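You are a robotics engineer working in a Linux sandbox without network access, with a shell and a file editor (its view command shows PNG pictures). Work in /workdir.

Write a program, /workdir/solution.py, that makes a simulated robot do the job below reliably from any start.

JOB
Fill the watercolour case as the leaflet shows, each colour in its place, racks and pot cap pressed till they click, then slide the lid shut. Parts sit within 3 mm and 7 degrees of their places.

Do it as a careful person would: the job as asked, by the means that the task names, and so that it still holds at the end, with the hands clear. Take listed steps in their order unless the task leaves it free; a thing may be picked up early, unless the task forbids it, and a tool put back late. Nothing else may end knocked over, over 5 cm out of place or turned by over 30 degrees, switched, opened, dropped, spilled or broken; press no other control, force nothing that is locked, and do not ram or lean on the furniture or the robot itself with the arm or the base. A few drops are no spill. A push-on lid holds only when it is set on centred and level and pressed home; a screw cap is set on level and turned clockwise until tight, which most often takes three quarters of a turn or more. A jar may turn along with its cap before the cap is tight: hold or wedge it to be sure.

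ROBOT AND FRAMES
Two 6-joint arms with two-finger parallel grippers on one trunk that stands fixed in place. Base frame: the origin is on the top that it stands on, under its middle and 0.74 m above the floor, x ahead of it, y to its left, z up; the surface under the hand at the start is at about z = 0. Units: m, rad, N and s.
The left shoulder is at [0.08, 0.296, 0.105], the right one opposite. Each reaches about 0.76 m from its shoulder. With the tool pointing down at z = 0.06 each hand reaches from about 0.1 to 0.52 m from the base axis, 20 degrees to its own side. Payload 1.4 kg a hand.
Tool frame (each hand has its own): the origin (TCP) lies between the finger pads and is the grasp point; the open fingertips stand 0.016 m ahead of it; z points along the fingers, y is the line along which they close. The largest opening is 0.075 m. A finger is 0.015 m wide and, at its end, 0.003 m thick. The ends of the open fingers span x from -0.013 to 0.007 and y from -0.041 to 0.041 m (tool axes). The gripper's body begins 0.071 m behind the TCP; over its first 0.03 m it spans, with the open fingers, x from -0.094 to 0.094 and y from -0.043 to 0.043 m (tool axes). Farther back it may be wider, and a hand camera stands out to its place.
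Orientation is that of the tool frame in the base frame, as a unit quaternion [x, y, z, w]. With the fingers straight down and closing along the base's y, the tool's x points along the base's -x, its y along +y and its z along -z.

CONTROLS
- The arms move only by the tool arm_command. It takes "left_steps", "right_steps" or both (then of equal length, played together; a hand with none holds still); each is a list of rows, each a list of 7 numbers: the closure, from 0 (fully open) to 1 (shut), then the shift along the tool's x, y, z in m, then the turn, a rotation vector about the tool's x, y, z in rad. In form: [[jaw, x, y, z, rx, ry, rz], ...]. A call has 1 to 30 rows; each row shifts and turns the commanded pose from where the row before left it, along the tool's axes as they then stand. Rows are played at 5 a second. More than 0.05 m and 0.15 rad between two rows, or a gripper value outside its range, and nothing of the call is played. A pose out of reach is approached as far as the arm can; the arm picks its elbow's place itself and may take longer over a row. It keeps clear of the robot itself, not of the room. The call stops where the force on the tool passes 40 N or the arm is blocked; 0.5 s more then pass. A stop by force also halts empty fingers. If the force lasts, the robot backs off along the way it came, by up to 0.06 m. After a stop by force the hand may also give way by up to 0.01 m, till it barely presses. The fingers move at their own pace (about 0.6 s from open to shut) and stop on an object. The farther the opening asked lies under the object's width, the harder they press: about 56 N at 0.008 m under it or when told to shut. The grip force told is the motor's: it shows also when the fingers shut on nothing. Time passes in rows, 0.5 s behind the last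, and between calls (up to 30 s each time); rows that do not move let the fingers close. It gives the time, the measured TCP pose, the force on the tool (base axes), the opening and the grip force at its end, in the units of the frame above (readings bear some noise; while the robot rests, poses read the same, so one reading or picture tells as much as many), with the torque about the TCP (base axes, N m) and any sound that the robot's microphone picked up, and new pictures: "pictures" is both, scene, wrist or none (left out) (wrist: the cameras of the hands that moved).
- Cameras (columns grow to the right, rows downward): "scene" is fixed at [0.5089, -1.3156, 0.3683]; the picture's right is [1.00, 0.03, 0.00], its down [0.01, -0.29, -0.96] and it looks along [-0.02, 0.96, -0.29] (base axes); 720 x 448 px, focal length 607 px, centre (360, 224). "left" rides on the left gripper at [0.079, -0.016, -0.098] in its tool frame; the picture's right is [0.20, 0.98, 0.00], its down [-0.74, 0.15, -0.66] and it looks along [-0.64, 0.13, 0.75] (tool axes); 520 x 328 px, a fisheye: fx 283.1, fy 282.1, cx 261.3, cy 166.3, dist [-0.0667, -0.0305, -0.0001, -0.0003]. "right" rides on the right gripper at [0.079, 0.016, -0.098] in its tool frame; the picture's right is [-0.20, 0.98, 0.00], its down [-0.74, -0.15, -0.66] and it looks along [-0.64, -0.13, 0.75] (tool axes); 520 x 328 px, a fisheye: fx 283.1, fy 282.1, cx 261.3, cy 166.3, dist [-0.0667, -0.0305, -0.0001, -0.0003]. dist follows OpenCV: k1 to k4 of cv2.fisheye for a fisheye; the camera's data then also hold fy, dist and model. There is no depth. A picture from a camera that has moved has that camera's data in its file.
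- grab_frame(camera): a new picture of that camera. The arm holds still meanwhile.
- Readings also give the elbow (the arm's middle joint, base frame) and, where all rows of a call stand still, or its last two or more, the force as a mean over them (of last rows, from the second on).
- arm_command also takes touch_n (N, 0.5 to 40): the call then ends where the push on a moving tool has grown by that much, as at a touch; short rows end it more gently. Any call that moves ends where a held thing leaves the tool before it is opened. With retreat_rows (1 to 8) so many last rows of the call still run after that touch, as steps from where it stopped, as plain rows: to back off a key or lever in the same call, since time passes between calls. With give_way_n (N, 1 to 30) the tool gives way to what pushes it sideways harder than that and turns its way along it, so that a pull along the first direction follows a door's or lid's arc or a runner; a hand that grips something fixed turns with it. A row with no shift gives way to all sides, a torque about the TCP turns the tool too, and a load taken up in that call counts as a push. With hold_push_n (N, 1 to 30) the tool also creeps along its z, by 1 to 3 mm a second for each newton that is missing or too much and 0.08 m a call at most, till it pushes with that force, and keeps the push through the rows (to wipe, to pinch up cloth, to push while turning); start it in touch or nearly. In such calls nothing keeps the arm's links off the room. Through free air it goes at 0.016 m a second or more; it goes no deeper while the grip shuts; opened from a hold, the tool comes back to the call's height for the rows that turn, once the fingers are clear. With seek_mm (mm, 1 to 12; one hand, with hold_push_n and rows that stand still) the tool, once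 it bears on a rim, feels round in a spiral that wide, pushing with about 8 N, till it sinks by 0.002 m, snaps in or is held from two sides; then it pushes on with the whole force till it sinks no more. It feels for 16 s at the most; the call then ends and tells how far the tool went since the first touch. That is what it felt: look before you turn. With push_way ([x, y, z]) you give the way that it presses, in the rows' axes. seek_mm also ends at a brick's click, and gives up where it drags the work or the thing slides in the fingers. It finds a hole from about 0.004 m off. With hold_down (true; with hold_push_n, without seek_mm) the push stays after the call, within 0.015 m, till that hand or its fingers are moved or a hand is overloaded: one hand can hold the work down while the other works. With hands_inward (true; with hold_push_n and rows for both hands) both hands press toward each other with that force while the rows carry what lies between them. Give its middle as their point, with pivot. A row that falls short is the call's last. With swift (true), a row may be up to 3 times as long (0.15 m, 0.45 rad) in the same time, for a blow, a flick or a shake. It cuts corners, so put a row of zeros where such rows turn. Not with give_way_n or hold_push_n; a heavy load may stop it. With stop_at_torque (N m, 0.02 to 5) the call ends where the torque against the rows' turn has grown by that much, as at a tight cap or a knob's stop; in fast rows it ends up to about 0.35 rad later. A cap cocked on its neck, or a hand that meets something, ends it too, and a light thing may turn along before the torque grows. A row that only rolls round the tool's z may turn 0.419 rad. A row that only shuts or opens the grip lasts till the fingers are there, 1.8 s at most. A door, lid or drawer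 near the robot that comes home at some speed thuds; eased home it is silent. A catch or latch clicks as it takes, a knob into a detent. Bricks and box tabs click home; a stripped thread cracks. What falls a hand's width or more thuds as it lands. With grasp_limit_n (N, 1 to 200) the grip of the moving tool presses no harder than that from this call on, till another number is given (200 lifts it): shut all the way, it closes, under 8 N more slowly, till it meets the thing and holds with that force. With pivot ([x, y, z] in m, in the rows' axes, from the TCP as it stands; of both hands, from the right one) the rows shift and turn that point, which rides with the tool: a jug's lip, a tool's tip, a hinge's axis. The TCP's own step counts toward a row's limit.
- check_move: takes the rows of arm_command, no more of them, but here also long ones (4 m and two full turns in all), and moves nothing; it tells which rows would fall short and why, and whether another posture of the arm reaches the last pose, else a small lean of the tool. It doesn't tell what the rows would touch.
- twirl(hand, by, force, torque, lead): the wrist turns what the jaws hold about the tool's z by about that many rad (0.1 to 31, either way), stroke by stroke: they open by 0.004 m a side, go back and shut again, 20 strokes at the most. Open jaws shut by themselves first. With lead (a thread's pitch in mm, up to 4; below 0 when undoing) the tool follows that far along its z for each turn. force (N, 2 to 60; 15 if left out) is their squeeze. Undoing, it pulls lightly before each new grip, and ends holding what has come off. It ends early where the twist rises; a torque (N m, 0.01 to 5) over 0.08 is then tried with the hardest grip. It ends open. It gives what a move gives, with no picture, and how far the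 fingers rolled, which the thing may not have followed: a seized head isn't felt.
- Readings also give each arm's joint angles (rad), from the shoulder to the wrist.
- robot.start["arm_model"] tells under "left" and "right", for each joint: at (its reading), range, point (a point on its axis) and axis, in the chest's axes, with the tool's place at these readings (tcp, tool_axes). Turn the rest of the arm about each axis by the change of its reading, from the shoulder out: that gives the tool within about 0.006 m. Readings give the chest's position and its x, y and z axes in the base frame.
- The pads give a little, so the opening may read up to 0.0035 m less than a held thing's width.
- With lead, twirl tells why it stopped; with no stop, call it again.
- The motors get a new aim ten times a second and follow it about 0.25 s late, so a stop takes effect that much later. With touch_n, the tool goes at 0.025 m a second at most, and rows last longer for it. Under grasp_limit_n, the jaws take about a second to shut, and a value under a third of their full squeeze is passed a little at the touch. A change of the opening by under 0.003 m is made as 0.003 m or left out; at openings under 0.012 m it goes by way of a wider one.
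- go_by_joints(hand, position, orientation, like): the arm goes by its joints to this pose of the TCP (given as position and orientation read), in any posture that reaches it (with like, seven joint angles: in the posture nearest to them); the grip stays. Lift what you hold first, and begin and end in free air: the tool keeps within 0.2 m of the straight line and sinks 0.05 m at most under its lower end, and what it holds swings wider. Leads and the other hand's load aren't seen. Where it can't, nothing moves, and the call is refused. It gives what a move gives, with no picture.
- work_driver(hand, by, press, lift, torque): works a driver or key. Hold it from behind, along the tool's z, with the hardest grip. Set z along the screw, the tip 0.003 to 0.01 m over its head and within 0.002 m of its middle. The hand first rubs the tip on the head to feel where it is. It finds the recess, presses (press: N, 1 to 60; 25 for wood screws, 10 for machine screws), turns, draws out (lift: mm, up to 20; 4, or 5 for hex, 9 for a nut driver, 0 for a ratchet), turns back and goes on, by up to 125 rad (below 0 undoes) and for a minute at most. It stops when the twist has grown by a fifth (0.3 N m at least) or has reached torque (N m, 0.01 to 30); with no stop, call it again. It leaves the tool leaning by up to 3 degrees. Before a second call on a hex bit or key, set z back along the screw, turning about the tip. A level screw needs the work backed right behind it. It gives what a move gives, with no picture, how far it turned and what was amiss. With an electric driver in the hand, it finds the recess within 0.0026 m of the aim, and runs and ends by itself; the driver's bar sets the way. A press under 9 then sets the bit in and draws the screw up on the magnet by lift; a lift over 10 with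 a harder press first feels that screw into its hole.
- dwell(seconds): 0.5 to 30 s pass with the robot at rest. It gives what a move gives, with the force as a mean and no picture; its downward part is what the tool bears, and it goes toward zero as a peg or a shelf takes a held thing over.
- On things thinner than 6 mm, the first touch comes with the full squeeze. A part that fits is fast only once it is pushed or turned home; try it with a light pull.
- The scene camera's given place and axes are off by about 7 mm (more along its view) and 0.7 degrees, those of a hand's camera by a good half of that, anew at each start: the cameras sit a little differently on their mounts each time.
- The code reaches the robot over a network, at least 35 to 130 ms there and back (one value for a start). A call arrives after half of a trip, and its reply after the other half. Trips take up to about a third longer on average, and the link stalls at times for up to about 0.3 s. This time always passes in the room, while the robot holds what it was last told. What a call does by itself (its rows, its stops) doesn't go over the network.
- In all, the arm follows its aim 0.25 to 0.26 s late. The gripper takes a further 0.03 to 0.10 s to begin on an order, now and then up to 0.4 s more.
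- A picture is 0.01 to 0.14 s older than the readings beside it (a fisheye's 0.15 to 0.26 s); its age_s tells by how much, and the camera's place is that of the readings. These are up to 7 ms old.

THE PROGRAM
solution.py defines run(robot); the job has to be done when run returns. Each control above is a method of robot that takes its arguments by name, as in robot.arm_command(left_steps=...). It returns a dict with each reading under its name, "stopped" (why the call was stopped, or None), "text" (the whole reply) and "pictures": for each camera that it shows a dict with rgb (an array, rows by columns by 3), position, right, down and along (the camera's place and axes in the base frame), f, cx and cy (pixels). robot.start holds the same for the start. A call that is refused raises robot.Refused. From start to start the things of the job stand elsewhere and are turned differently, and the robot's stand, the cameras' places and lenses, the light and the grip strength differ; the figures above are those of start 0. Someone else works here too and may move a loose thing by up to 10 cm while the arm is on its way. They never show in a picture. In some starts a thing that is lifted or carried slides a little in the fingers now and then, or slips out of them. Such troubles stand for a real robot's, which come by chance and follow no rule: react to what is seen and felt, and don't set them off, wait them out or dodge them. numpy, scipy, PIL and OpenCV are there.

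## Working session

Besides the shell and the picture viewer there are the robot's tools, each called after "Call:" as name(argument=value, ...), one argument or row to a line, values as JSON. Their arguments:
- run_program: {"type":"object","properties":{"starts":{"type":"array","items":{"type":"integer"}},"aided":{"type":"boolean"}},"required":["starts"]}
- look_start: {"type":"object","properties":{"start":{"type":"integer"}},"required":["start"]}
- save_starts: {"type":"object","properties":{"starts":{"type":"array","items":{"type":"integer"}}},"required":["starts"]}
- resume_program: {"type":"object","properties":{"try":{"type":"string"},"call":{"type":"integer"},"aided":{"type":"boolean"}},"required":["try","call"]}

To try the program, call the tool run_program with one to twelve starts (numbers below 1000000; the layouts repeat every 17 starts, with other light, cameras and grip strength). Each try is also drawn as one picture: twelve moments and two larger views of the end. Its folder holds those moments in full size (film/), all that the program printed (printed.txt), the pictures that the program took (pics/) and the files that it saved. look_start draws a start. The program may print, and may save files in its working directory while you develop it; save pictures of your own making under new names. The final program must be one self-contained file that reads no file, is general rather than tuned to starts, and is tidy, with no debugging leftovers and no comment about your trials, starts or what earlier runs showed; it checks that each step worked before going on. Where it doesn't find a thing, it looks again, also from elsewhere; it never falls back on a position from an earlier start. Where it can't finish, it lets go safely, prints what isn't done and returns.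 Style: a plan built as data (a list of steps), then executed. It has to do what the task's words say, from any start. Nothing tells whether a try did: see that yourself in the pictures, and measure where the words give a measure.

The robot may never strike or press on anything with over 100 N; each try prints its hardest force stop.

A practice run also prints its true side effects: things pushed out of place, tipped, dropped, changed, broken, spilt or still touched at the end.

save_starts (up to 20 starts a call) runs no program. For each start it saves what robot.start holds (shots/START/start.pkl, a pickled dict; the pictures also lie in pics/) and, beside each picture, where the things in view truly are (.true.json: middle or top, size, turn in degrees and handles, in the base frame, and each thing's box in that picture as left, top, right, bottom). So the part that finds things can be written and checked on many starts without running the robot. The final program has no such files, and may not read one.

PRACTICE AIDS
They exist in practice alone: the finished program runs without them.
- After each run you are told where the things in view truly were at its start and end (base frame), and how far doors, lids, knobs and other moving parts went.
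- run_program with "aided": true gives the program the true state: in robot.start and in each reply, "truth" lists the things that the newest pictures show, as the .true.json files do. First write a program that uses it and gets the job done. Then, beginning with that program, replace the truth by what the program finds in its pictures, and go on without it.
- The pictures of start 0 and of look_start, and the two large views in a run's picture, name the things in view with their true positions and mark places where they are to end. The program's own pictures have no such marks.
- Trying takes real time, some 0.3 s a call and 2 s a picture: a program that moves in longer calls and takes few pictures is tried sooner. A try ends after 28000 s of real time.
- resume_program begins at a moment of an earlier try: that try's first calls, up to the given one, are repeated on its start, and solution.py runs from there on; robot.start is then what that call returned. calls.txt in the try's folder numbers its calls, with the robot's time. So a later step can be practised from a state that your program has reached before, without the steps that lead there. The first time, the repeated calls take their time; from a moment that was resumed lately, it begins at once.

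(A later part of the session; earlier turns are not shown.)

View /workdir/pics/a.png

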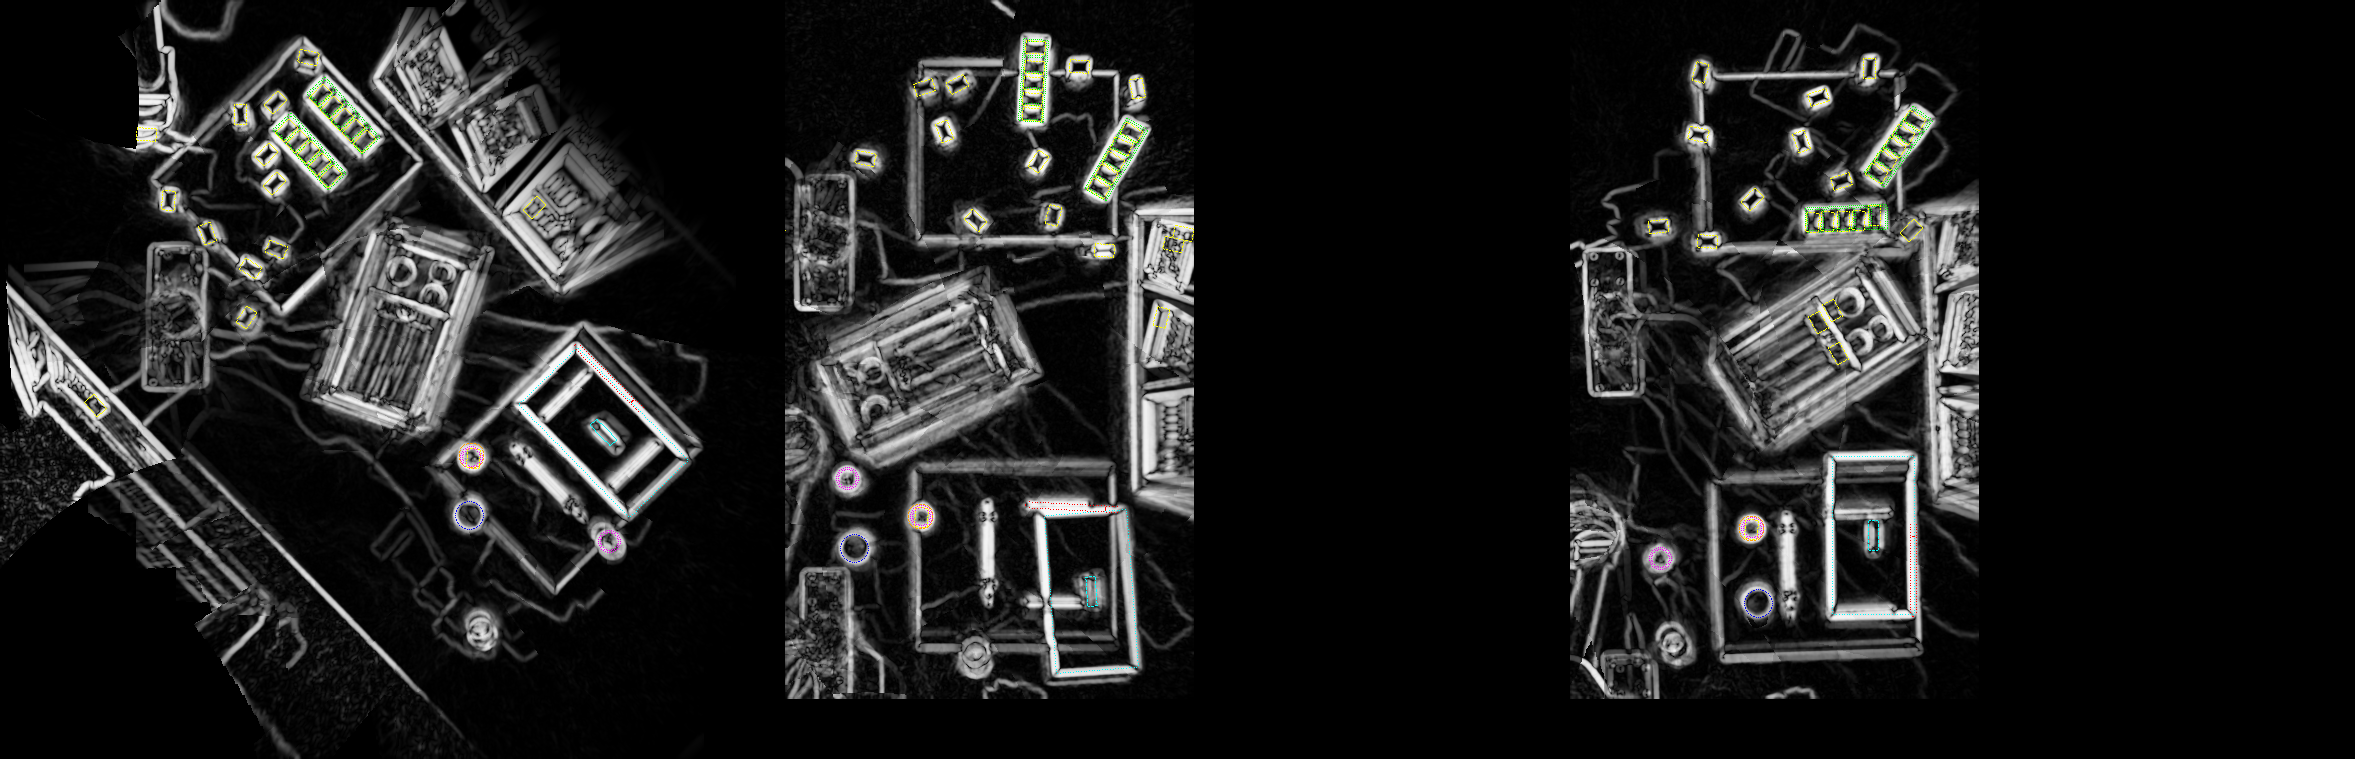

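```bash
cd /workdir && wc -l src/*.py *.py
```

```text
   226 src/a_geometry.py
   405 src/b_vision.py
    53 src/c_scene.py
   122 src/d_arm.py
    92 src/e_calibration.py
   108 src/f_parts.py
    15 an4.py
    12 an4b.py
    66 base.py
    21 c1.py
    28 c2.py
    28 cam.py
    60 dbg.py
    40 ex1.py
    15 ex2.py
    29 ex3.py
    26 ex4.py
    85 ex5.py
    24 fake.py
   100 fit.py
    17 lf.py
  1006 lib.py
    13 lst.py
    11 mont.py
    12 mp.py
  1006 solution.py
    14 t1.py
    28 t2.py
    30 t3.py
    20 t4.py
    16 t5.py
    23 t6.py
    55 t7.py
    17 t8.py
    12 t_reach.py
    19 t_scene.py
     6 t_show.py
  3860 total
```

```bash
cd /workdir && cat src/a_geometry.py
```

```text
"""Fill the watercolour case as its leaflet shows and slide the lid shut.

The hand cameras do the measuring: wire models of the case and its parts are fitted to the edges
in their pictures, which also calibrates the soft arms. The job is the list PLAN at the end.
Poses are 4 x 4 matrices in the base frame; a part's origin is the middle of its underside.
"""
from dataclasses import dataclass, field

import cv2
import numpy as np
from scipy.linalg import block_diag
from scipy.optimize import linear_sum_assignment
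from scipy.spatial.transform import Rotation

MM = 0.001
DEG = np.pi / 180
UP = np.array([0.0, 0.0, 1.0])


class Trouble(Exception):
    """A step did not work out."""


# ---------------------------------------------------------------- poses (most take stacks of them)

def pose(at=(0, 0, 0), turn=None):
    at = np.asarray(at, float)
    T = np.tile(np.eye(4), at.shape[:-1] + (1, 1))
    T[..., :3, 3] = at
    if turn is not None:
        T[..., :3, :3] = turn
    return T


def shift(x=0.0, y=0.0, z=0.0):
    return pose(np.stack(np.broadcast_arrays(x, y, z), -1))


def spin(axis, angle):
    T = np.tile(np.eye(4), np.shape(angle) + (1, 1))
    a, b = (axis + 1) % 3, (axis + 2) % 3
    T[..., a, a] = T[..., b, b] = np.cos(angle)
    T[..., b, a] = np.sin(angle)
    T[..., a, b] = -np.sin(angle)
    return T


def rot_x(angle):
    return spin(0, angle)


def rot_y(angle):
    return spin(1, angle)


def rot_z(angle):
    return spin(2, angle)


def rot(vector):
    return pose(turn=cv2.Rodrigues(np.array(vector, float))[0])


def flat(x, y, yaw, z=0.0):
    return shift(x, y, z) @ rot_z(yaw)


def inv(T):
    turn = np.swapaxes(T[..., :3, :3], -1, -2)
    return pose(-(turn @ T[..., :3, 3:])[..., 0], turn)


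def apply(T, points):
    moved = np.asarray(points) @ np.swapaxes(T[..., :3, :3], -1, -2)
    return moved + (T[..., :3, 3] if np.ndim(points) == 1 else T[..., None, :3, 3])


def rotvec(T):
    return Rotation.from_matrix(T[..., :3, :3]).as_rotvec()


def nudge(T, step):
    """T shifted by step[:3] and turned about its own origin by step[3:], in base axes."""
    return pose(T[:3, 3] + step[:3], rot(step[3:])[:3, :3] @ T[:3, :3])


def between(A, B):
    """The nudge that takes A to B."""
    return np.concatenate([B[..., :3, 3] - A[..., :3, 3], rotvec(B @ inv(A))], -1)


def yaw_of(T):
    return np.arctan2(T[..., 1, 0], T[..., 0, 0])


def tilt_of(T):
    return np.arccos(np.clip(T[..., 2, 2], -1, 1))


def level(T, z=0.0):
    return flat(*T[:2, 3], yaw_of(T), z)


def wrap(angle, period=2 * np.pi):
    return (angle + period / 2) % period - period / 2


def norm(v):
    return np.sqrt((np.asarray(v) ** 2).sum(-1))


def unit(v):
    return v / (norm(v)[..., None] + 1e-12)


def ramp(value, low, high):
    return np.clip((value - low) / (high - low), 0, 1)


def combinations(*choices):
    """Every combination of the choices, as one flat array for each."""
    return [grid.ravel() for grid in np.meshgrid(*choices, indexing="ij")]


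def box_distance(points, low, high):
    """Signed distance of points from an axis-aligned box."""
    d = np.maximum(np.asarray(low) - points, points - np.asarray(high))
    return norm(np.maximum(d, 0)) + np.minimum(d.max(-1), 0)


def ball_gap(balls, others):
    """The least gap between two sets of balls (x, y, z, radius)."""
    apart = norm(balls[..., :, None, :3] - others[..., None, :, :3])
    return (apart - balls[..., :, None, 3] - others[..., None, :, 3]).min((-1, -2))


def placed(T, balls):
    centres = apply(T, balls[:, :3])
    return np.concatenate([centres, np.broadcast_to(balls[:, 3:], centres.shape[:-1] + (1,))], -1)


DOWN = rot_y(np.pi)


# ---------------------------------------------------------------- arm kinematics
# Joints: base yaw, shoulder, elbow, wrist pitch, wrist yaw, roll; the same signs for both arms.

SHOULDER, UPPER_ARM, FOREARM, WRIST = 0.02, 0.264, (0.245, 0.06), 0.074
TOOL = np.array([0.044, 0.0, 0.1662])
JOINT_LOW = np.array([-2.58, -1.53, 0.25, -1.535, -1.53, -2.055])
JOINT_HIGH = np.array([2.58, 2.05, 3.05, 1.535, 1.53, 2.055])
JOINT_AXES = (2, 1, 1, 1, 0, 2)


def links(root, q):
    """The frames that the six joints turn, and the tool's."""
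    q = np.moveaxis(q, -1, 0)
    base = pose(root) @ rot_z(q[0])
    shoulder = base @ shift(SHOULDER) @ rot_y(q[1])
    elbow = shoulder @ shift(z=UPPER_ARM) @ rot_y(q[2] - np.pi / 2)
    pitch = elbow @ shift(FOREARM[0], 0, FOREARM[1]) @ rot_y(q[3] - np.pi / 2)
    centre = pitch @ shift(z=-WRIST) @ rot_x(q[4])
    roll = centre @ rot_z(q[5])
    return base, shoulder, elbow, pitch, centre, roll, roll @ DOWN @ pose(TOOL)


def forward(root, q):
    return links(root, q)[-1]


def inverse(root, T):
    """Joint angles for a tool pose; not a number where it is too far away."""
    centre = apply(T, -TOOL) - root
    yaw = np.arctan2(centre[..., 1], centre[..., 0])
    M = rot_z(-yaw) @ T @ DOWN
    pitch = np.arctan2(M[..., 0, 2], M[..., 2, 2])
    r = norm(centre[..., :2]) - SHOULDER + WRIST * np.sin(pitch)
    z = centre[..., 2] + WRIST * np.cos(pitch)
    fore = np.hypot(*FOREARM)
    cosine = (r * r + z * z - UPPER_ARM ** 2 - fore ** 2) / (2 * UPPER_ARM * fore)
    bend = np.where(np.abs(cosine) <= 1, np.arccos(np.clip(cosine, -1, 1)), np.nan)
    shoulder = np.arctan2(r, z) - np.arctan2(fore * np.sin(bend), UPPER_ARM + fore * cosine)
    elbow = bend + np.arctan2(FOREARM[1], FOREARM[0])
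    return np.stack([yaw, shoulder, elbow, pitch - shoulder - elbow + np.pi,
                     -np.arcsin(np.clip(M[..., 1, 2], -1, 1)), np.arctan2(M[..., 1, 0], M[..., 1, 1])], -1)


def twists(frames, axes, point):
    """As columns, the nudges of a point that turns about an axis of each frame give."""
    return np.array([[*np.cross(F[:3, axis], point - F[:3, 3]), *F[:3, axis]] for F, axis in zip(frames, axes)]).T


def jacobian(root, q, point):
    return twists(links(root, q), JOINT_AXES, point)


# The robot as balls (x, y, z, radius). The hand's are in the tool frame, a finger's y from its pad.
FINGER_BALLS = MM * np.array([
    [4.5, 1.3, 14, 2], [-3, 1.3, 14, 2], [4.5, 2, 6, 2.5], [-8, 2, 6, 2.5], [4, 2.5, -2, 3],
    [-11, 2.5, -2, 3], [3, 3.5, -11, 4], [-14, 3.5, -11, 4], [2, 5.5, -21, 6], [-18, 5.5, -21, 6],
    [0, 8, -32, 8], [-22, 8, -32, 8], [-3, 11, -45, 11], [-27, 11, -45, 11],
    [-3, 12, -60, 12], [-45, 11, -50, 11], [-65, 12, -61, 12], [-83, 12, -66, 11]])
BODY_BALLS = MM * np.array(
    [[x, y, -80, 12] for x in (0, -28, -56, -83) for y in (-33, 0, 33)]
    + [[-44, 0, z, 36] for z in (-112, -140, -170)] + [[x, 0, -108, 10] for x in (5, 30, 55)])
CAMERA_BALL = MM * np.array([87, 0, -107, 21])
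UPPER_BALLS = np.array([[0, 0, z, 0.04] for z in np.linspace(0, UPPER_ARM, 7)])
FORE_BALLS = np.array([[x, 0, FOREARM[1], 0.038] for x in np.linspace(0.03, FOREARM[0], 6)])
MOTOR_BALLS = np.array([[0.035, 0, -WRIST, 0.038], [0.072, 0, -WRIST, 0.04]])
PILLAR_BALLS = np.array([[0, 0, -0.09, 0.038], [0, 0, -0.06, 0.038]])
MAST_BALLS = np.array([[0, 0, 0.015, 0.052], [0, 0, 0.06, 0.045]]
                      + [[-0.31 * s, 0, 0.07 + 0.95 * s, 0.026] for s in np.arange(0.03, 0.75, 0.035)])


def hand_balls(side, gap):
    camera = CAMERA_BALL + (0, -0.018 * side, 0, 0)
    return np.vstack([(FINGER_BALLS + (0, gap / 2, 0, 0)) * (1, s, 1, 1) for s in (1, -1)]
                     + [BODY_BALLS, camera])


def arm_balls(root, q):
    """Balls round the pillar and upper arm, balls round the forearm and wrist, and the tool pose."""
    base, shoulder, elbow, pitch, _, _, tool = links(root, q)
    upper = np.concatenate([placed(base, PILLAR_BALLS), placed(shoulder, UPPER_BALLS)], -2)
    return upper, np.concatenate([placed(elbow, FORE_BALLS), placed(pitch, MOTOR_BALLS)], -2), tool
```

```bash
cd /workdir && cat src/b_vision.py
```

```text
# ---------------------------------------------------------------- pictures

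class View:
    """A picture, its lens, the camera's pose T and the pixels that show nothing of use."""

    def __init__(self, picture):
        self.rgb = np.asarray(picture["rgb"])
        self.focal = np.array([picture["f"], picture.get("fy", picture["f"])])
        self.centre = np.array([picture["cx"], picture["cy"]])
        self.dist = picture.get("dist")
        axes = np.array([picture["right"], picture["down"], picture["along"]]).T
        self.T = pose(picture["position"], Rotation.from_matrix(axes).as_matrix())
        rows, columns = np.indices(self.rgb.shape[:2])
        self.off_lens = np.zeros(self.rgb.shape[:2], bool)
        if self.dist is not None:
            self.off_lens = np.hypot(columns - self.centre[0], rows - self.centre[1]) > 0.88 * self.focal[0]
        self.blocked = self.off_lens.copy()
        self.gain = np.ones(3, np.float32)
        self._tone = None

    @property
    def eye(self):
        return self.T[:3, 3]

    @property
    def tone(self):
        """The white-balanced picture on a square-root scale, on which grain is about even."""
        if self._tone is None:
            smooth = cv2.GaussianBlur(self.rgb.astype(np.float32), (0, 0), 0.6)
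            self._tone = np.sqrt(smooth * self.gain + 4)
        return self._tone

    def balance(self, gain):
        self.gain, self._tone = np.float32(gain), None

    def project(self, points):
        local = (points - self.T[:3, 3]) @ self.T[:3, :3]
        if self.dist is None:
            return local[..., :2] / np.maximum(local[..., 2:], 1e-3) * self.focal + self.centre
        radius = np.hypot(local[..., 0], local[..., 1]) + 1e-12
        angle = np.arctan2(radius, local[..., 2])
        bent = np.minimum(angle, 1.2) ** 2
        bent = angle * np.polyval([*self.dist[::-1], 1], bent)
        return local[..., :2] * (bent / radius)[..., None] * self.focal + self.centre

    def sees(self, pixels, blocked=None):
        blocked = self.blocked if blocked is None else blocked
        u, v = np.round(pixels[..., 0]).astype(int), np.round(pixels[..., 1]).astype(int)
        height, width = blocked.shape
        inside = (u > 1) & (u < width - 2) & (v > 1) & (v < height - 2)
        return inside & ~blocked[np.clip(v, 0, height - 1), np.clip(u, 0, width - 1)]

    def cover(self, hulls, margin=2):
        """The pixels covered by convex bodies, each given by its corners."""
        mask = np.zeros(self.blocked.shape, np.uint8)
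        for corners in hulls:
            points = (corners[:, None] + np.linspace(0, 1, 5)[:, None, None, None]
                      * (corners[None] - corners[:, None])).reshape(-1, 3)
            points = points[unit(points - self.eye) @ self.T[:3, 2] > 0.2]
            if len(points) > 2:
                cv2.fillConvexPoly(mask, cv2.convexHull(np.int32(self.project(points) + 0.5)), 1)
        return cv2.dilate(mask, np.ones((2 * margin + 1,) * 2, np.uint8)) > 0

    def cover_balls(self, balls):
        mask = np.zeros(self.blocked.shape, np.uint8)
        rays = balls[:, :3] - self.eye
        for ball, ray, pixel in zip(balls, rays, self.project(balls[:, :3])):
            if unit(ray) @ self.T[:3, 2] > 0.3:
                radius = int(1.25 * self.focal[0] * ball[3] / norm(ray)) + 3
                cv2.circle(mask, (int(pixel[0]), int(pixel[1])), radius, 1, -1)
        return mask > 0


def sample(image, pixels, how=cv2.INTER_LINEAR):
    grid = np.float32(pixels if pixels.ndim == 3 else pixels[None])
    values = cv2.remap(image, grid[..., 0], grid[..., 1], how, borderMode=cv2.BORDER_REPLICATE)
    return values if pixels.ndim == 3 else values[0]


def warmth(tone):
    """Log of red over blue: above zero on wood, below it on the boards."""
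    return 2 * np.log(tone[..., 0] / tone[..., 2])


def likeness(tone, colour):
    """From 0 to 1, how much pixels look like a colour, lit or in shadow."""
    ratio = 2 * np.log(tone / colour)
    light = ratio.mean(-1, keepdims=True)
    spread = 0.12 + 0.35 * np.std(2 * np.log(colour))
    return np.exp(-((ratio - light) ** 2).mean(-1) / (2 * spread ** 2) - light[..., 0] ** 2 / (2 * 0.55 ** 2))


# ---------------------------------------------------------------- wire models
# A wire is an array of rows (point, tangent, look). Seen from outside, the face that an edge
# bounds lies to the left of its tangent, and the look tells how that face shows against the rest.

ANY, BRIGHT, DARK, LINE, PAINTED, WARM, COOL = range(7)


def edge(a, b, look=ANY, step=4.0):
    """Samples along a straight edge given in mm."""
    a, b = np.array(a, float), np.array(b, float)
    count = max(2, int(round(norm(b - a) / step)))
    along = (np.arange(count)[:, None] + 0.5) / count
    return np.c_[MM * (a + along * (b - a)), np.tile(unit(b - a), (count, 1)), np.full(count, look)]


def loop(corners, look, step=4.0):
    return np.vstack([edge(a, b, look, step) for a, b in zip(corners, np.roll(corners, -1, 0))])


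def rectangle(half_x, half_y, z, x=0.0, y=0.0):
    return np.array([[x + i * half_x, y + j * half_y, z] for i, j in ((1, -1), (1, 1), (-1, 1), (-1, -1))])


def ring(radius, z, look, x=0.0, y=0.0, count=32):
    c, s = np.cos(np.arange(count) * 2 * np.pi / count), np.sin(np.arange(count) * 2 * np.pi / count)
    return np.c_[MM * (x + radius * c), MM * (y + radius * s), np.full(count, MM * z), -s, c, 0 * c, np.full(count, look)]


def facing(wire, eye):
    """Which samples of a level, anticlockwise outline lie on sides that the eye sees."""
    return (np.cross(wire[:, 3:6], UP) * (eye - wire[:, :3])).sum(1) > 0


def silhouette(half_x, half_y, low, high, eye, look, step):
    """The level edges that outline an upright box: low on the near sides, high on the far ones."""
    wire = loop(rectangle(half_x, half_y, high), look, step)
    wire[facing(wire, eye), 2] = MM * low
    return wire


def behind(points, eye, boxes):
    """Which points are hidden from the eye by any of the boxes (low, high; mm)."""
    way = eye - points
    way[np.abs(way) < 1e-9] = 1e-9
    hidden = np.zeros(len(points), bool)
    for low, high in boxes:
        a, b = (MM * (np.array(low) + 0.2) - points) / way, (MM * (np.array(high) - 0.2) - points) / way
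        hidden |= np.minimum(np.maximum(a, b).min(1), 1) > np.maximum(np.minimum(a, b).max(1), 0)
    return hidden


def box_corners(low, high):
    return np.array([[x, y, z] for x in (low[0], high[0]) for y in (low[1], high[1]) for z in (low[2], high[2])])


# The case in mm: x runs to its open end, y to the row of warm colours.
CASE_LENGTH, CASE_WIDTH, CASE_HEIGHT = 128, 75, 51
INNER_LENGTH, INNER_WIDTH, SILL, FLOOR, DECK, DECK_EDGE = 120, 65, 41.6, 13, 18.4, 44
POT_SEAT, WELL_SEATS = (83, 27.8), ((64, -30.1), (102, -30.1))
RACK_SEATS = ((-41.7, 26), (-41.7, -26))
CASE_WALLS = [((-CASE_LENGTH, INNER_WIDTH, 0), (CASE_LENGTH, CASE_WIDTH, CASE_HEIGHT)),
              ((-CASE_LENGTH, -CASE_WIDTH, 0), (CASE_LENGTH, -INNER_WIDTH, CASE_HEIGHT)),
              ((-CASE_LENGTH, -CASE_WIDTH, 0), (-INNER_LENGTH, CASE_WIDTH, CASE_HEIGHT)),
              ((INNER_LENGTH, -CASE_WIDTH, 0), (CASE_LENGTH, CASE_WIDTH, SILL)),
              ((-CASE_LENGTH, -CASE_WIDTH, 0), (CASE_LENGTH, CASE_WIDTH, FLOOR)),
              ((DECK_EDGE, -CASE_WIDTH, 0), (CASE_LENGTH, CASE_WIDTH, DECK))]
BOARD_SIZE, BOARD_HEIGHT = (156.4, 132), 6
LEAFLET_WIDTH, LEAFLET_TOP = 211.5, (146, 266)


def case_outline(eye, up=UP):
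    wire = silhouette(CASE_LENGTH, CASE_WIDTH, 0, CASE_HEIGHT, eye, WARM, 5)
    sill = (wire[:, 0] > MM * (CASE_LENGTH - 0.1)) & (np.abs(wire[:, 1]) < MM * INNER_WIDTH) & (wire[:, 2] > 0)
    wire[sill, 2] = MM * SILL
    return wire[~behind(wire[:, :3], eye, CASE_WALLS)]


def case_edges():
    a, b, top, x, y = CASE_LENGTH, CASE_WIDTH, CASE_HEIGHT, INNER_LENGTH, INNER_WIDTH
    lines = [((a, b, top), (-a, b, top)), ((-a, b, top), (-a, -b, top)), ((-a, -b, top), (a, -b, top)),
             ((a, -y, SILL), (a, y, SILL)), ((a, y, top), (-x, y, top)), ((-x, y, top), (-x, -y, top)),
             ((-x, -y, top), (a, -y, top)), ((x, -y, SILL), (x, y, SILL))]
    floor = [((DECK_EDGE, y, FLOOR), (-x, y, FLOOR)), ((-x, y, FLOOR), (-x, -y, FLOOR)),
             ((-x, -y, FLOOR), (DECK_EDGE, -y, FLOOR)), ((DECK_EDGE, -y, DECK), (x, -y, DECK)),
             ((x, -y, DECK), (x, y, DECK)), ((x, y, DECK), (DECK_EDGE, y, DECK))]
    return np.vstack([edge(*line) for line in lines] + [edge(*line, BRIGHT) for line in floor]
                     + [loop(rectangle(a, b, 0), DARK, 6)])


CASE_EDGES = case_edges()


def case_wire(eye, up=UP):
    seats = [ring(19.5, DECK, DARK, *POT_SEAT)] + [ring(16.5, DECK, DARK, *seat) for seat in WELL_SEATS]
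    wire = np.vstack([CASE_EDGES] + seats)
    return wire[~behind(wire[:, :3], eye, CASE_WALLS)]


def board_outline(eye, up=UP):
    return silhouette(*BOARD_SIZE, 0, BOARD_HEIGHT, eye, COOL, 6)


def board_wire(eye, up=UP):
    wire = silhouette(*BOARD_SIZE, 0, BOARD_HEIGHT, eye, DARK, 5)
    wire[wire[:, 2] > 0, 6] = ANY
    return wire


def leaflet_corners():
    (back, top), half = LEAFLET_TOP, LEAFLET_WIDTH
    return np.array([[0, half, 0], [0, -half, 0], [back, -half, top], [back, half, top]], float)


def leaflet_wire(eye, up=UP):
    return loop(leaflet_corners(), BRIGHT, 8)


PAN_BODY, PAINT = (10, 15, 11.5), (9.5, 14.5, 14)


def pan_wire(eye, up=UP):
    """The paint's outline and the edges of the white body, whichever way up the pan lies."""
    wires = []
    if eye[2] > MM * PAINT[2] + 0.15 * norm(eye):
        wires.append(loop(rectangle(*PAINT), PAINTED, 2.2))
    half = np.array(PAN_BODY) / (1, 1, 2)
    middle = half * UP
    shown = {(axis, sign): sign * (eye[axis] / MM - middle[axis]) > half[axis] + 0.06 * norm(eye) / MM
             for axis in range(3) for sign in (1, -1)}
    for (axis, sign), visible in shown.items():
        if not visible or (axis, sign) == (2, 1):
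            continue
        normal, u = sign * np.eye(3)[axis], np.eye(3)[(axis + 1) % 3]
        for out in (u, np.cross(normal, u), -u, -np.cross(normal, u)):
            other = (int(np.argmax(np.abs(out))), int(round(out.sum())))
            along, spot = np.cross(normal, out) * half, middle + (normal + out) * half
            if normal @ up > 0.7:
                wires.append(edge(spot - along, spot + along, BRIGHT, 2.2))
            elif not shown[other] and other != (2, 1):
                wires.append(edge(spot - along, spot + along, ANY, 3))
    return np.vstack(wires)


RACK, CELL, CELL_PITCH, CELL_FLOOR = (61.5, 18.5, 10), (10.6, 15.6), 24, 2


def rack_top():
    cells = [loop(rectangle(*CELL, RACK[2], CELL_PITCH * i)[::-1], BRIGHT, 3.5) for i in range(-2, 3)]
    return np.vstack([loop(rectangle(*RACK), BRIGHT, 3)] + cells)


RACK_TOP = rack_top()


def rack_wire(eye, up=UP):
    return RACK_TOP


WELL, POT, CAP = (16.3, 13.6, 17), (19, 18.4, 24), (20.7, 10)


def round_side(radius, height, eye):
    """The near half of a cylinder's foot and its two upright outlines."""
    foot = ring(radius, 0, ANY)
    wires = [foot[facing(foot, eye)]]
    if norm(eye[:2]) > 2.5 * MM * radius:
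        for sign in (1, -1):
            angle = np.arctan2(eye[1], eye[0]) + sign * np.arccos(MM * radius / norm(eye[:2]))
            x, y = radius * np.cos(angle), radius * np.sin(angle)
            wires.append(edge((x, y, 0), (x, y, height), ANY, 3.5))
    return np.vstack(wires)


def well_wire(eye, up=UP):
    inner = ring(WELL[1], WELL[2], BRIGHT) * (1, 1, 1, -1, -1, -1, 1)
    return np.vstack([ring(WELL[0], WELL[2], BRIGHT), inner, round_side(16, WELL[2], eye)])


def pot_wire(eye, up=UP):
    return np.vstack([ring((POT[0] + POT[1]) / 2, POT[2], LINE, count=56), round_side(POT[0], POT[2], eye)])


def cap_wire(eye, up=UP):
    return np.vstack([ring(*CAP, PAINTED, count=48), round_side(*CAP, eye)])


BRUSH_RADIUS, BRUSH_BUTT, BRUSH_NECK, BRUSH_FERRULE, BRUSH_TIP = 4.5, -78.5, 42, 62, 78.5


def brush_wire(eye, up=UP):
    """The outline of the handle and ferrule; the origin lies on the axis, x runs to the tip."""
    side = BRUSH_RADIUS * unit(np.cross(eye, (1, 0, 0)))
    top = BRUSH_RADIUS * unit(eye * (0, 1, 1))
    butt, neck, end = (np.array([x, 0, 0]) for x in (BRUSH_BUTT + BRUSH_RADIUS, BRUSH_NECK, BRUSH_FERRULE))
    away = BRUSH_RADIUS * unit(np.cross(eye - MM * butt, side))
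    return np.vstack([edge(butt - side, neck - side, PAINTED), edge(neck + side, butt + side, PAINTED),
                      edge(neck + top - 0.5 * side, neck + top + 0.5 * side, PAINTED, 0.7),
                      edge(butt + away + 0.25 * side, butt + away - 0.25 * side, PAINTED, 0.6),
                      edge(neck - side, end - side), edge(end + side, neck + side)])


LID, LID_LINE, HANDLE = (123.5, 68.5, 4.4), (118.5, 61.6), (22, 7, 21)


def lid_wire(eye, up=UP):
    return np.vstack([loop(rectangle(*LID_LINE, LID[2]), LINE, 4), loop(rectangle(*HANDLE), ANY, 2)])


# A finger's outline in mm from its pad: down the outer front edge, over the tip, up the back of the pad.
FINGER_EDGES = np.array([[[7, 21.6, -45], [7, 7.45, -11.1]], [[7, 7.45, -11.1], [7, 2.8, 15]],
                         [[7, 2.5, 16], [7, 0, 16]], [[-13.7, 0, 5], [-39, 0, -33]]])


def finger_wire(gap, eye):
    wires, gap = [], gap if gap > 0.0005 else -0.002
    for sign in (1, -1):
        pad_shown = gap > 0.02 and sign * eye[1] < gap / 2 - 0.012
        for ends, step in zip(FINGER_EDGES[:3 + pad_shown], (2.1, 2.1, 0.5, 2.7)):
            wires.append(edge(*((ends + (0, gap / MM / 2, 0)) * (1, sign, 1))[::sign], DARK, step))
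    return np.vstack(wires)


def finger_hulls(gap):
    tip = [[7, 0, 16], [7, 2.7, 16], [-6.5, 0, 16], [-6.5, 2.7, 16]]
    knee = [[7, 0, -11], [7, 7.5, -11], [-24.5, 0, -11], [-24.5, 7.5, -11]]
    root = [[7, 0, -70], [7, 25, -70], [7, 23.5, -49], [-61, 0, -65], [-61, 20, -65]]
    hulls = [(np.array(piece) + (0, gap / MM / 2, 0)) * (1, sign, 1)
             for piece in (tip + knee, knee + root) for sign in (1, -1)]
    return [MM * hull for hull in hulls + [box_corners((-90, -62, -85), (7, 62, -61))]]


# ---------------------------------------------------------------- fitting a wire to a picture

@dataclass
class Fit:
    T: np.ndarray
    score: float        # share of the visible samples that lie on an edge
    count: int          # visible samples
    info: np.ndarray    # what the picture alone tells about a nudge of T


def edge_strength(view, pixels, normals, looks, reach, blocked, paint):
    """Edges of the right look across each sample: their offsets in pixels and strengths, 0 to 1."""
    coarse = max(1.0, reach / 8)
    steps = np.arange(-reach - 2.5 * coarse, reach + 2.6 * coarse, 0.5 * coarse)
    line = pixels[:, None] + steps[:, None] * normals[:, None]
    along = normals[:, None, ::-1] * (1.3, -1.3)
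    profile = sum(sample(view.tone, line + k * along, cv2.INTER_CUBIC) for k in (-1, 0, 1)) / 3
    profile = np.maximum(profile, 1)
    change = profile[:, 5:-3] - profile[:, 3:-5]
    grey = profile.mean(2)
    inner, outer = profile[:, 8:], profile[:, :-8]
    size, rise = norm(change) / np.sqrt(3), change.mean(2)
    strength, trust = size.copy(), np.ones_like(size)
    for look in np.unique(looks):
        rows = looks == look
        if look in (BRIGHT, DARK):
            strength[rows] = rise[rows] * (1 if look == BRIGHT else -1)
        elif look == LINE:
            ridge = grey[rows, 4:-4] - 0.5 * (grey[rows, 8:] + grey[rows, :-8])
            sides = grey[rows, 4:-4] - np.maximum(grey[rows, 8:], grey[rows, :-8])
            strength[rows], trust[rows] = ridge, ramp(sides / np.maximum(ridge, 0.01), -0.3, 0.3)
        elif look == PAINTED and paint is not None:
            like = likeness(inner[rows], paint)
            trust[rows] = like * ramp(like - likeness(outer[rows], paint), -0.2, 0.15)
        elif look in (WARM, COOL):
            mask = ramp((1 if look == WARM else -1) * warmth(profile[rows]), 0.1, 0.35)
            strength[rows] = 2 * (mask[:, 5:-3] - mask[:, 3:-5])
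    free = view.sees(line, blocked)
    free = free[:, 2:-6] & free[:, 6:-2]
    before, here, after = strength[:, :-2], strength[:, 1:-1], strength[:, 2:]
    peak = (here > before) & (here >= after) & (here > 0.06) & free[:, 1:-1]
    offsets = steps[5:-5] + 0.25 * coarse * (before - after) / np.minimum(before - 2 * here + after, -1e-9)
    here = np.maximum(here, 0)
    return np.where(peak, offsets, 0), peak * trust[:, 1:-1] * here ** 2 / (here ** 2 + 0.2 ** 2)


def fit(view, wire_of, T, spread, reaches=(8, 5, 3, 2), paint=None, blocked=None, hidden=None, start=None):
    """The pose near T at which a wire lies on the picture's edges.

    spread holds the doubt in T as six deviations or as a covariance, both for a nudge.
    """
    blocked = view.blocked if blocked is None else blocked
    prior = np.diag(1 / np.square(spread)) if np.ndim(spread) == 1 else np.linalg.inv(spread)
    now = T if start is None else start
    for reach in np.repeat(reaches, 2):
        wire = wire_of(apply(inv(now), view.eye), now[2, :3])
        points = apply(now, wire[:, :3])
        pixels = view.project(points)
        shown = view.sees(pixels, blocked)
        if hidden is not None:
            shown &= ~hidden(points, view.eye)
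        if shown.sum() < 6:
            return Fit(now, 0.0, 0, np.zeros((6, 6)))
        wire, points, pixels = wire[shown], points[shown], pixels[shown]
        slopes = np.stack([view.project(points + 1e-5 * e) - pixels for e in np.eye(3)], 2) / 1e-5
        tangents = unit(np.einsum("nij,nj->ni", slopes, wire[:, 3:6] @ now[:3, :3].T))
        normals = tangents[:, ::-1] * (1, -1)
        across = np.einsum("ni,nij->nj", normals, slopes)
        J = np.c_[across, np.cross(points - now[:3, 3], across)]
        offsets, strengths = edge_strength(view, pixels, normals, wire[:, 6], reach + 1, blocked, paint)
        step, rows, moved = np.zeros(6), np.arange(len(J)), between(T, now)
        for _ in range(5):
            misses = offsets - (J @ step)[:, None]
            weights = strengths * np.exp(-0.5 * (misses / (reach / 2.5)) ** 2)
            best = weights.argmax(1)
            weight = weights[rows, best] / (0.3 + 0.1 * reach) ** 2
            info = J.T @ (J * weight[:, None])
            step = np.linalg.solve(info + prior, J.T @ (weight * offsets[rows, best]) - prior @ moved)
        now = nudge(now, step)
    return Fit(now, float(weights[rows, best].mean()), len(J), info)
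```

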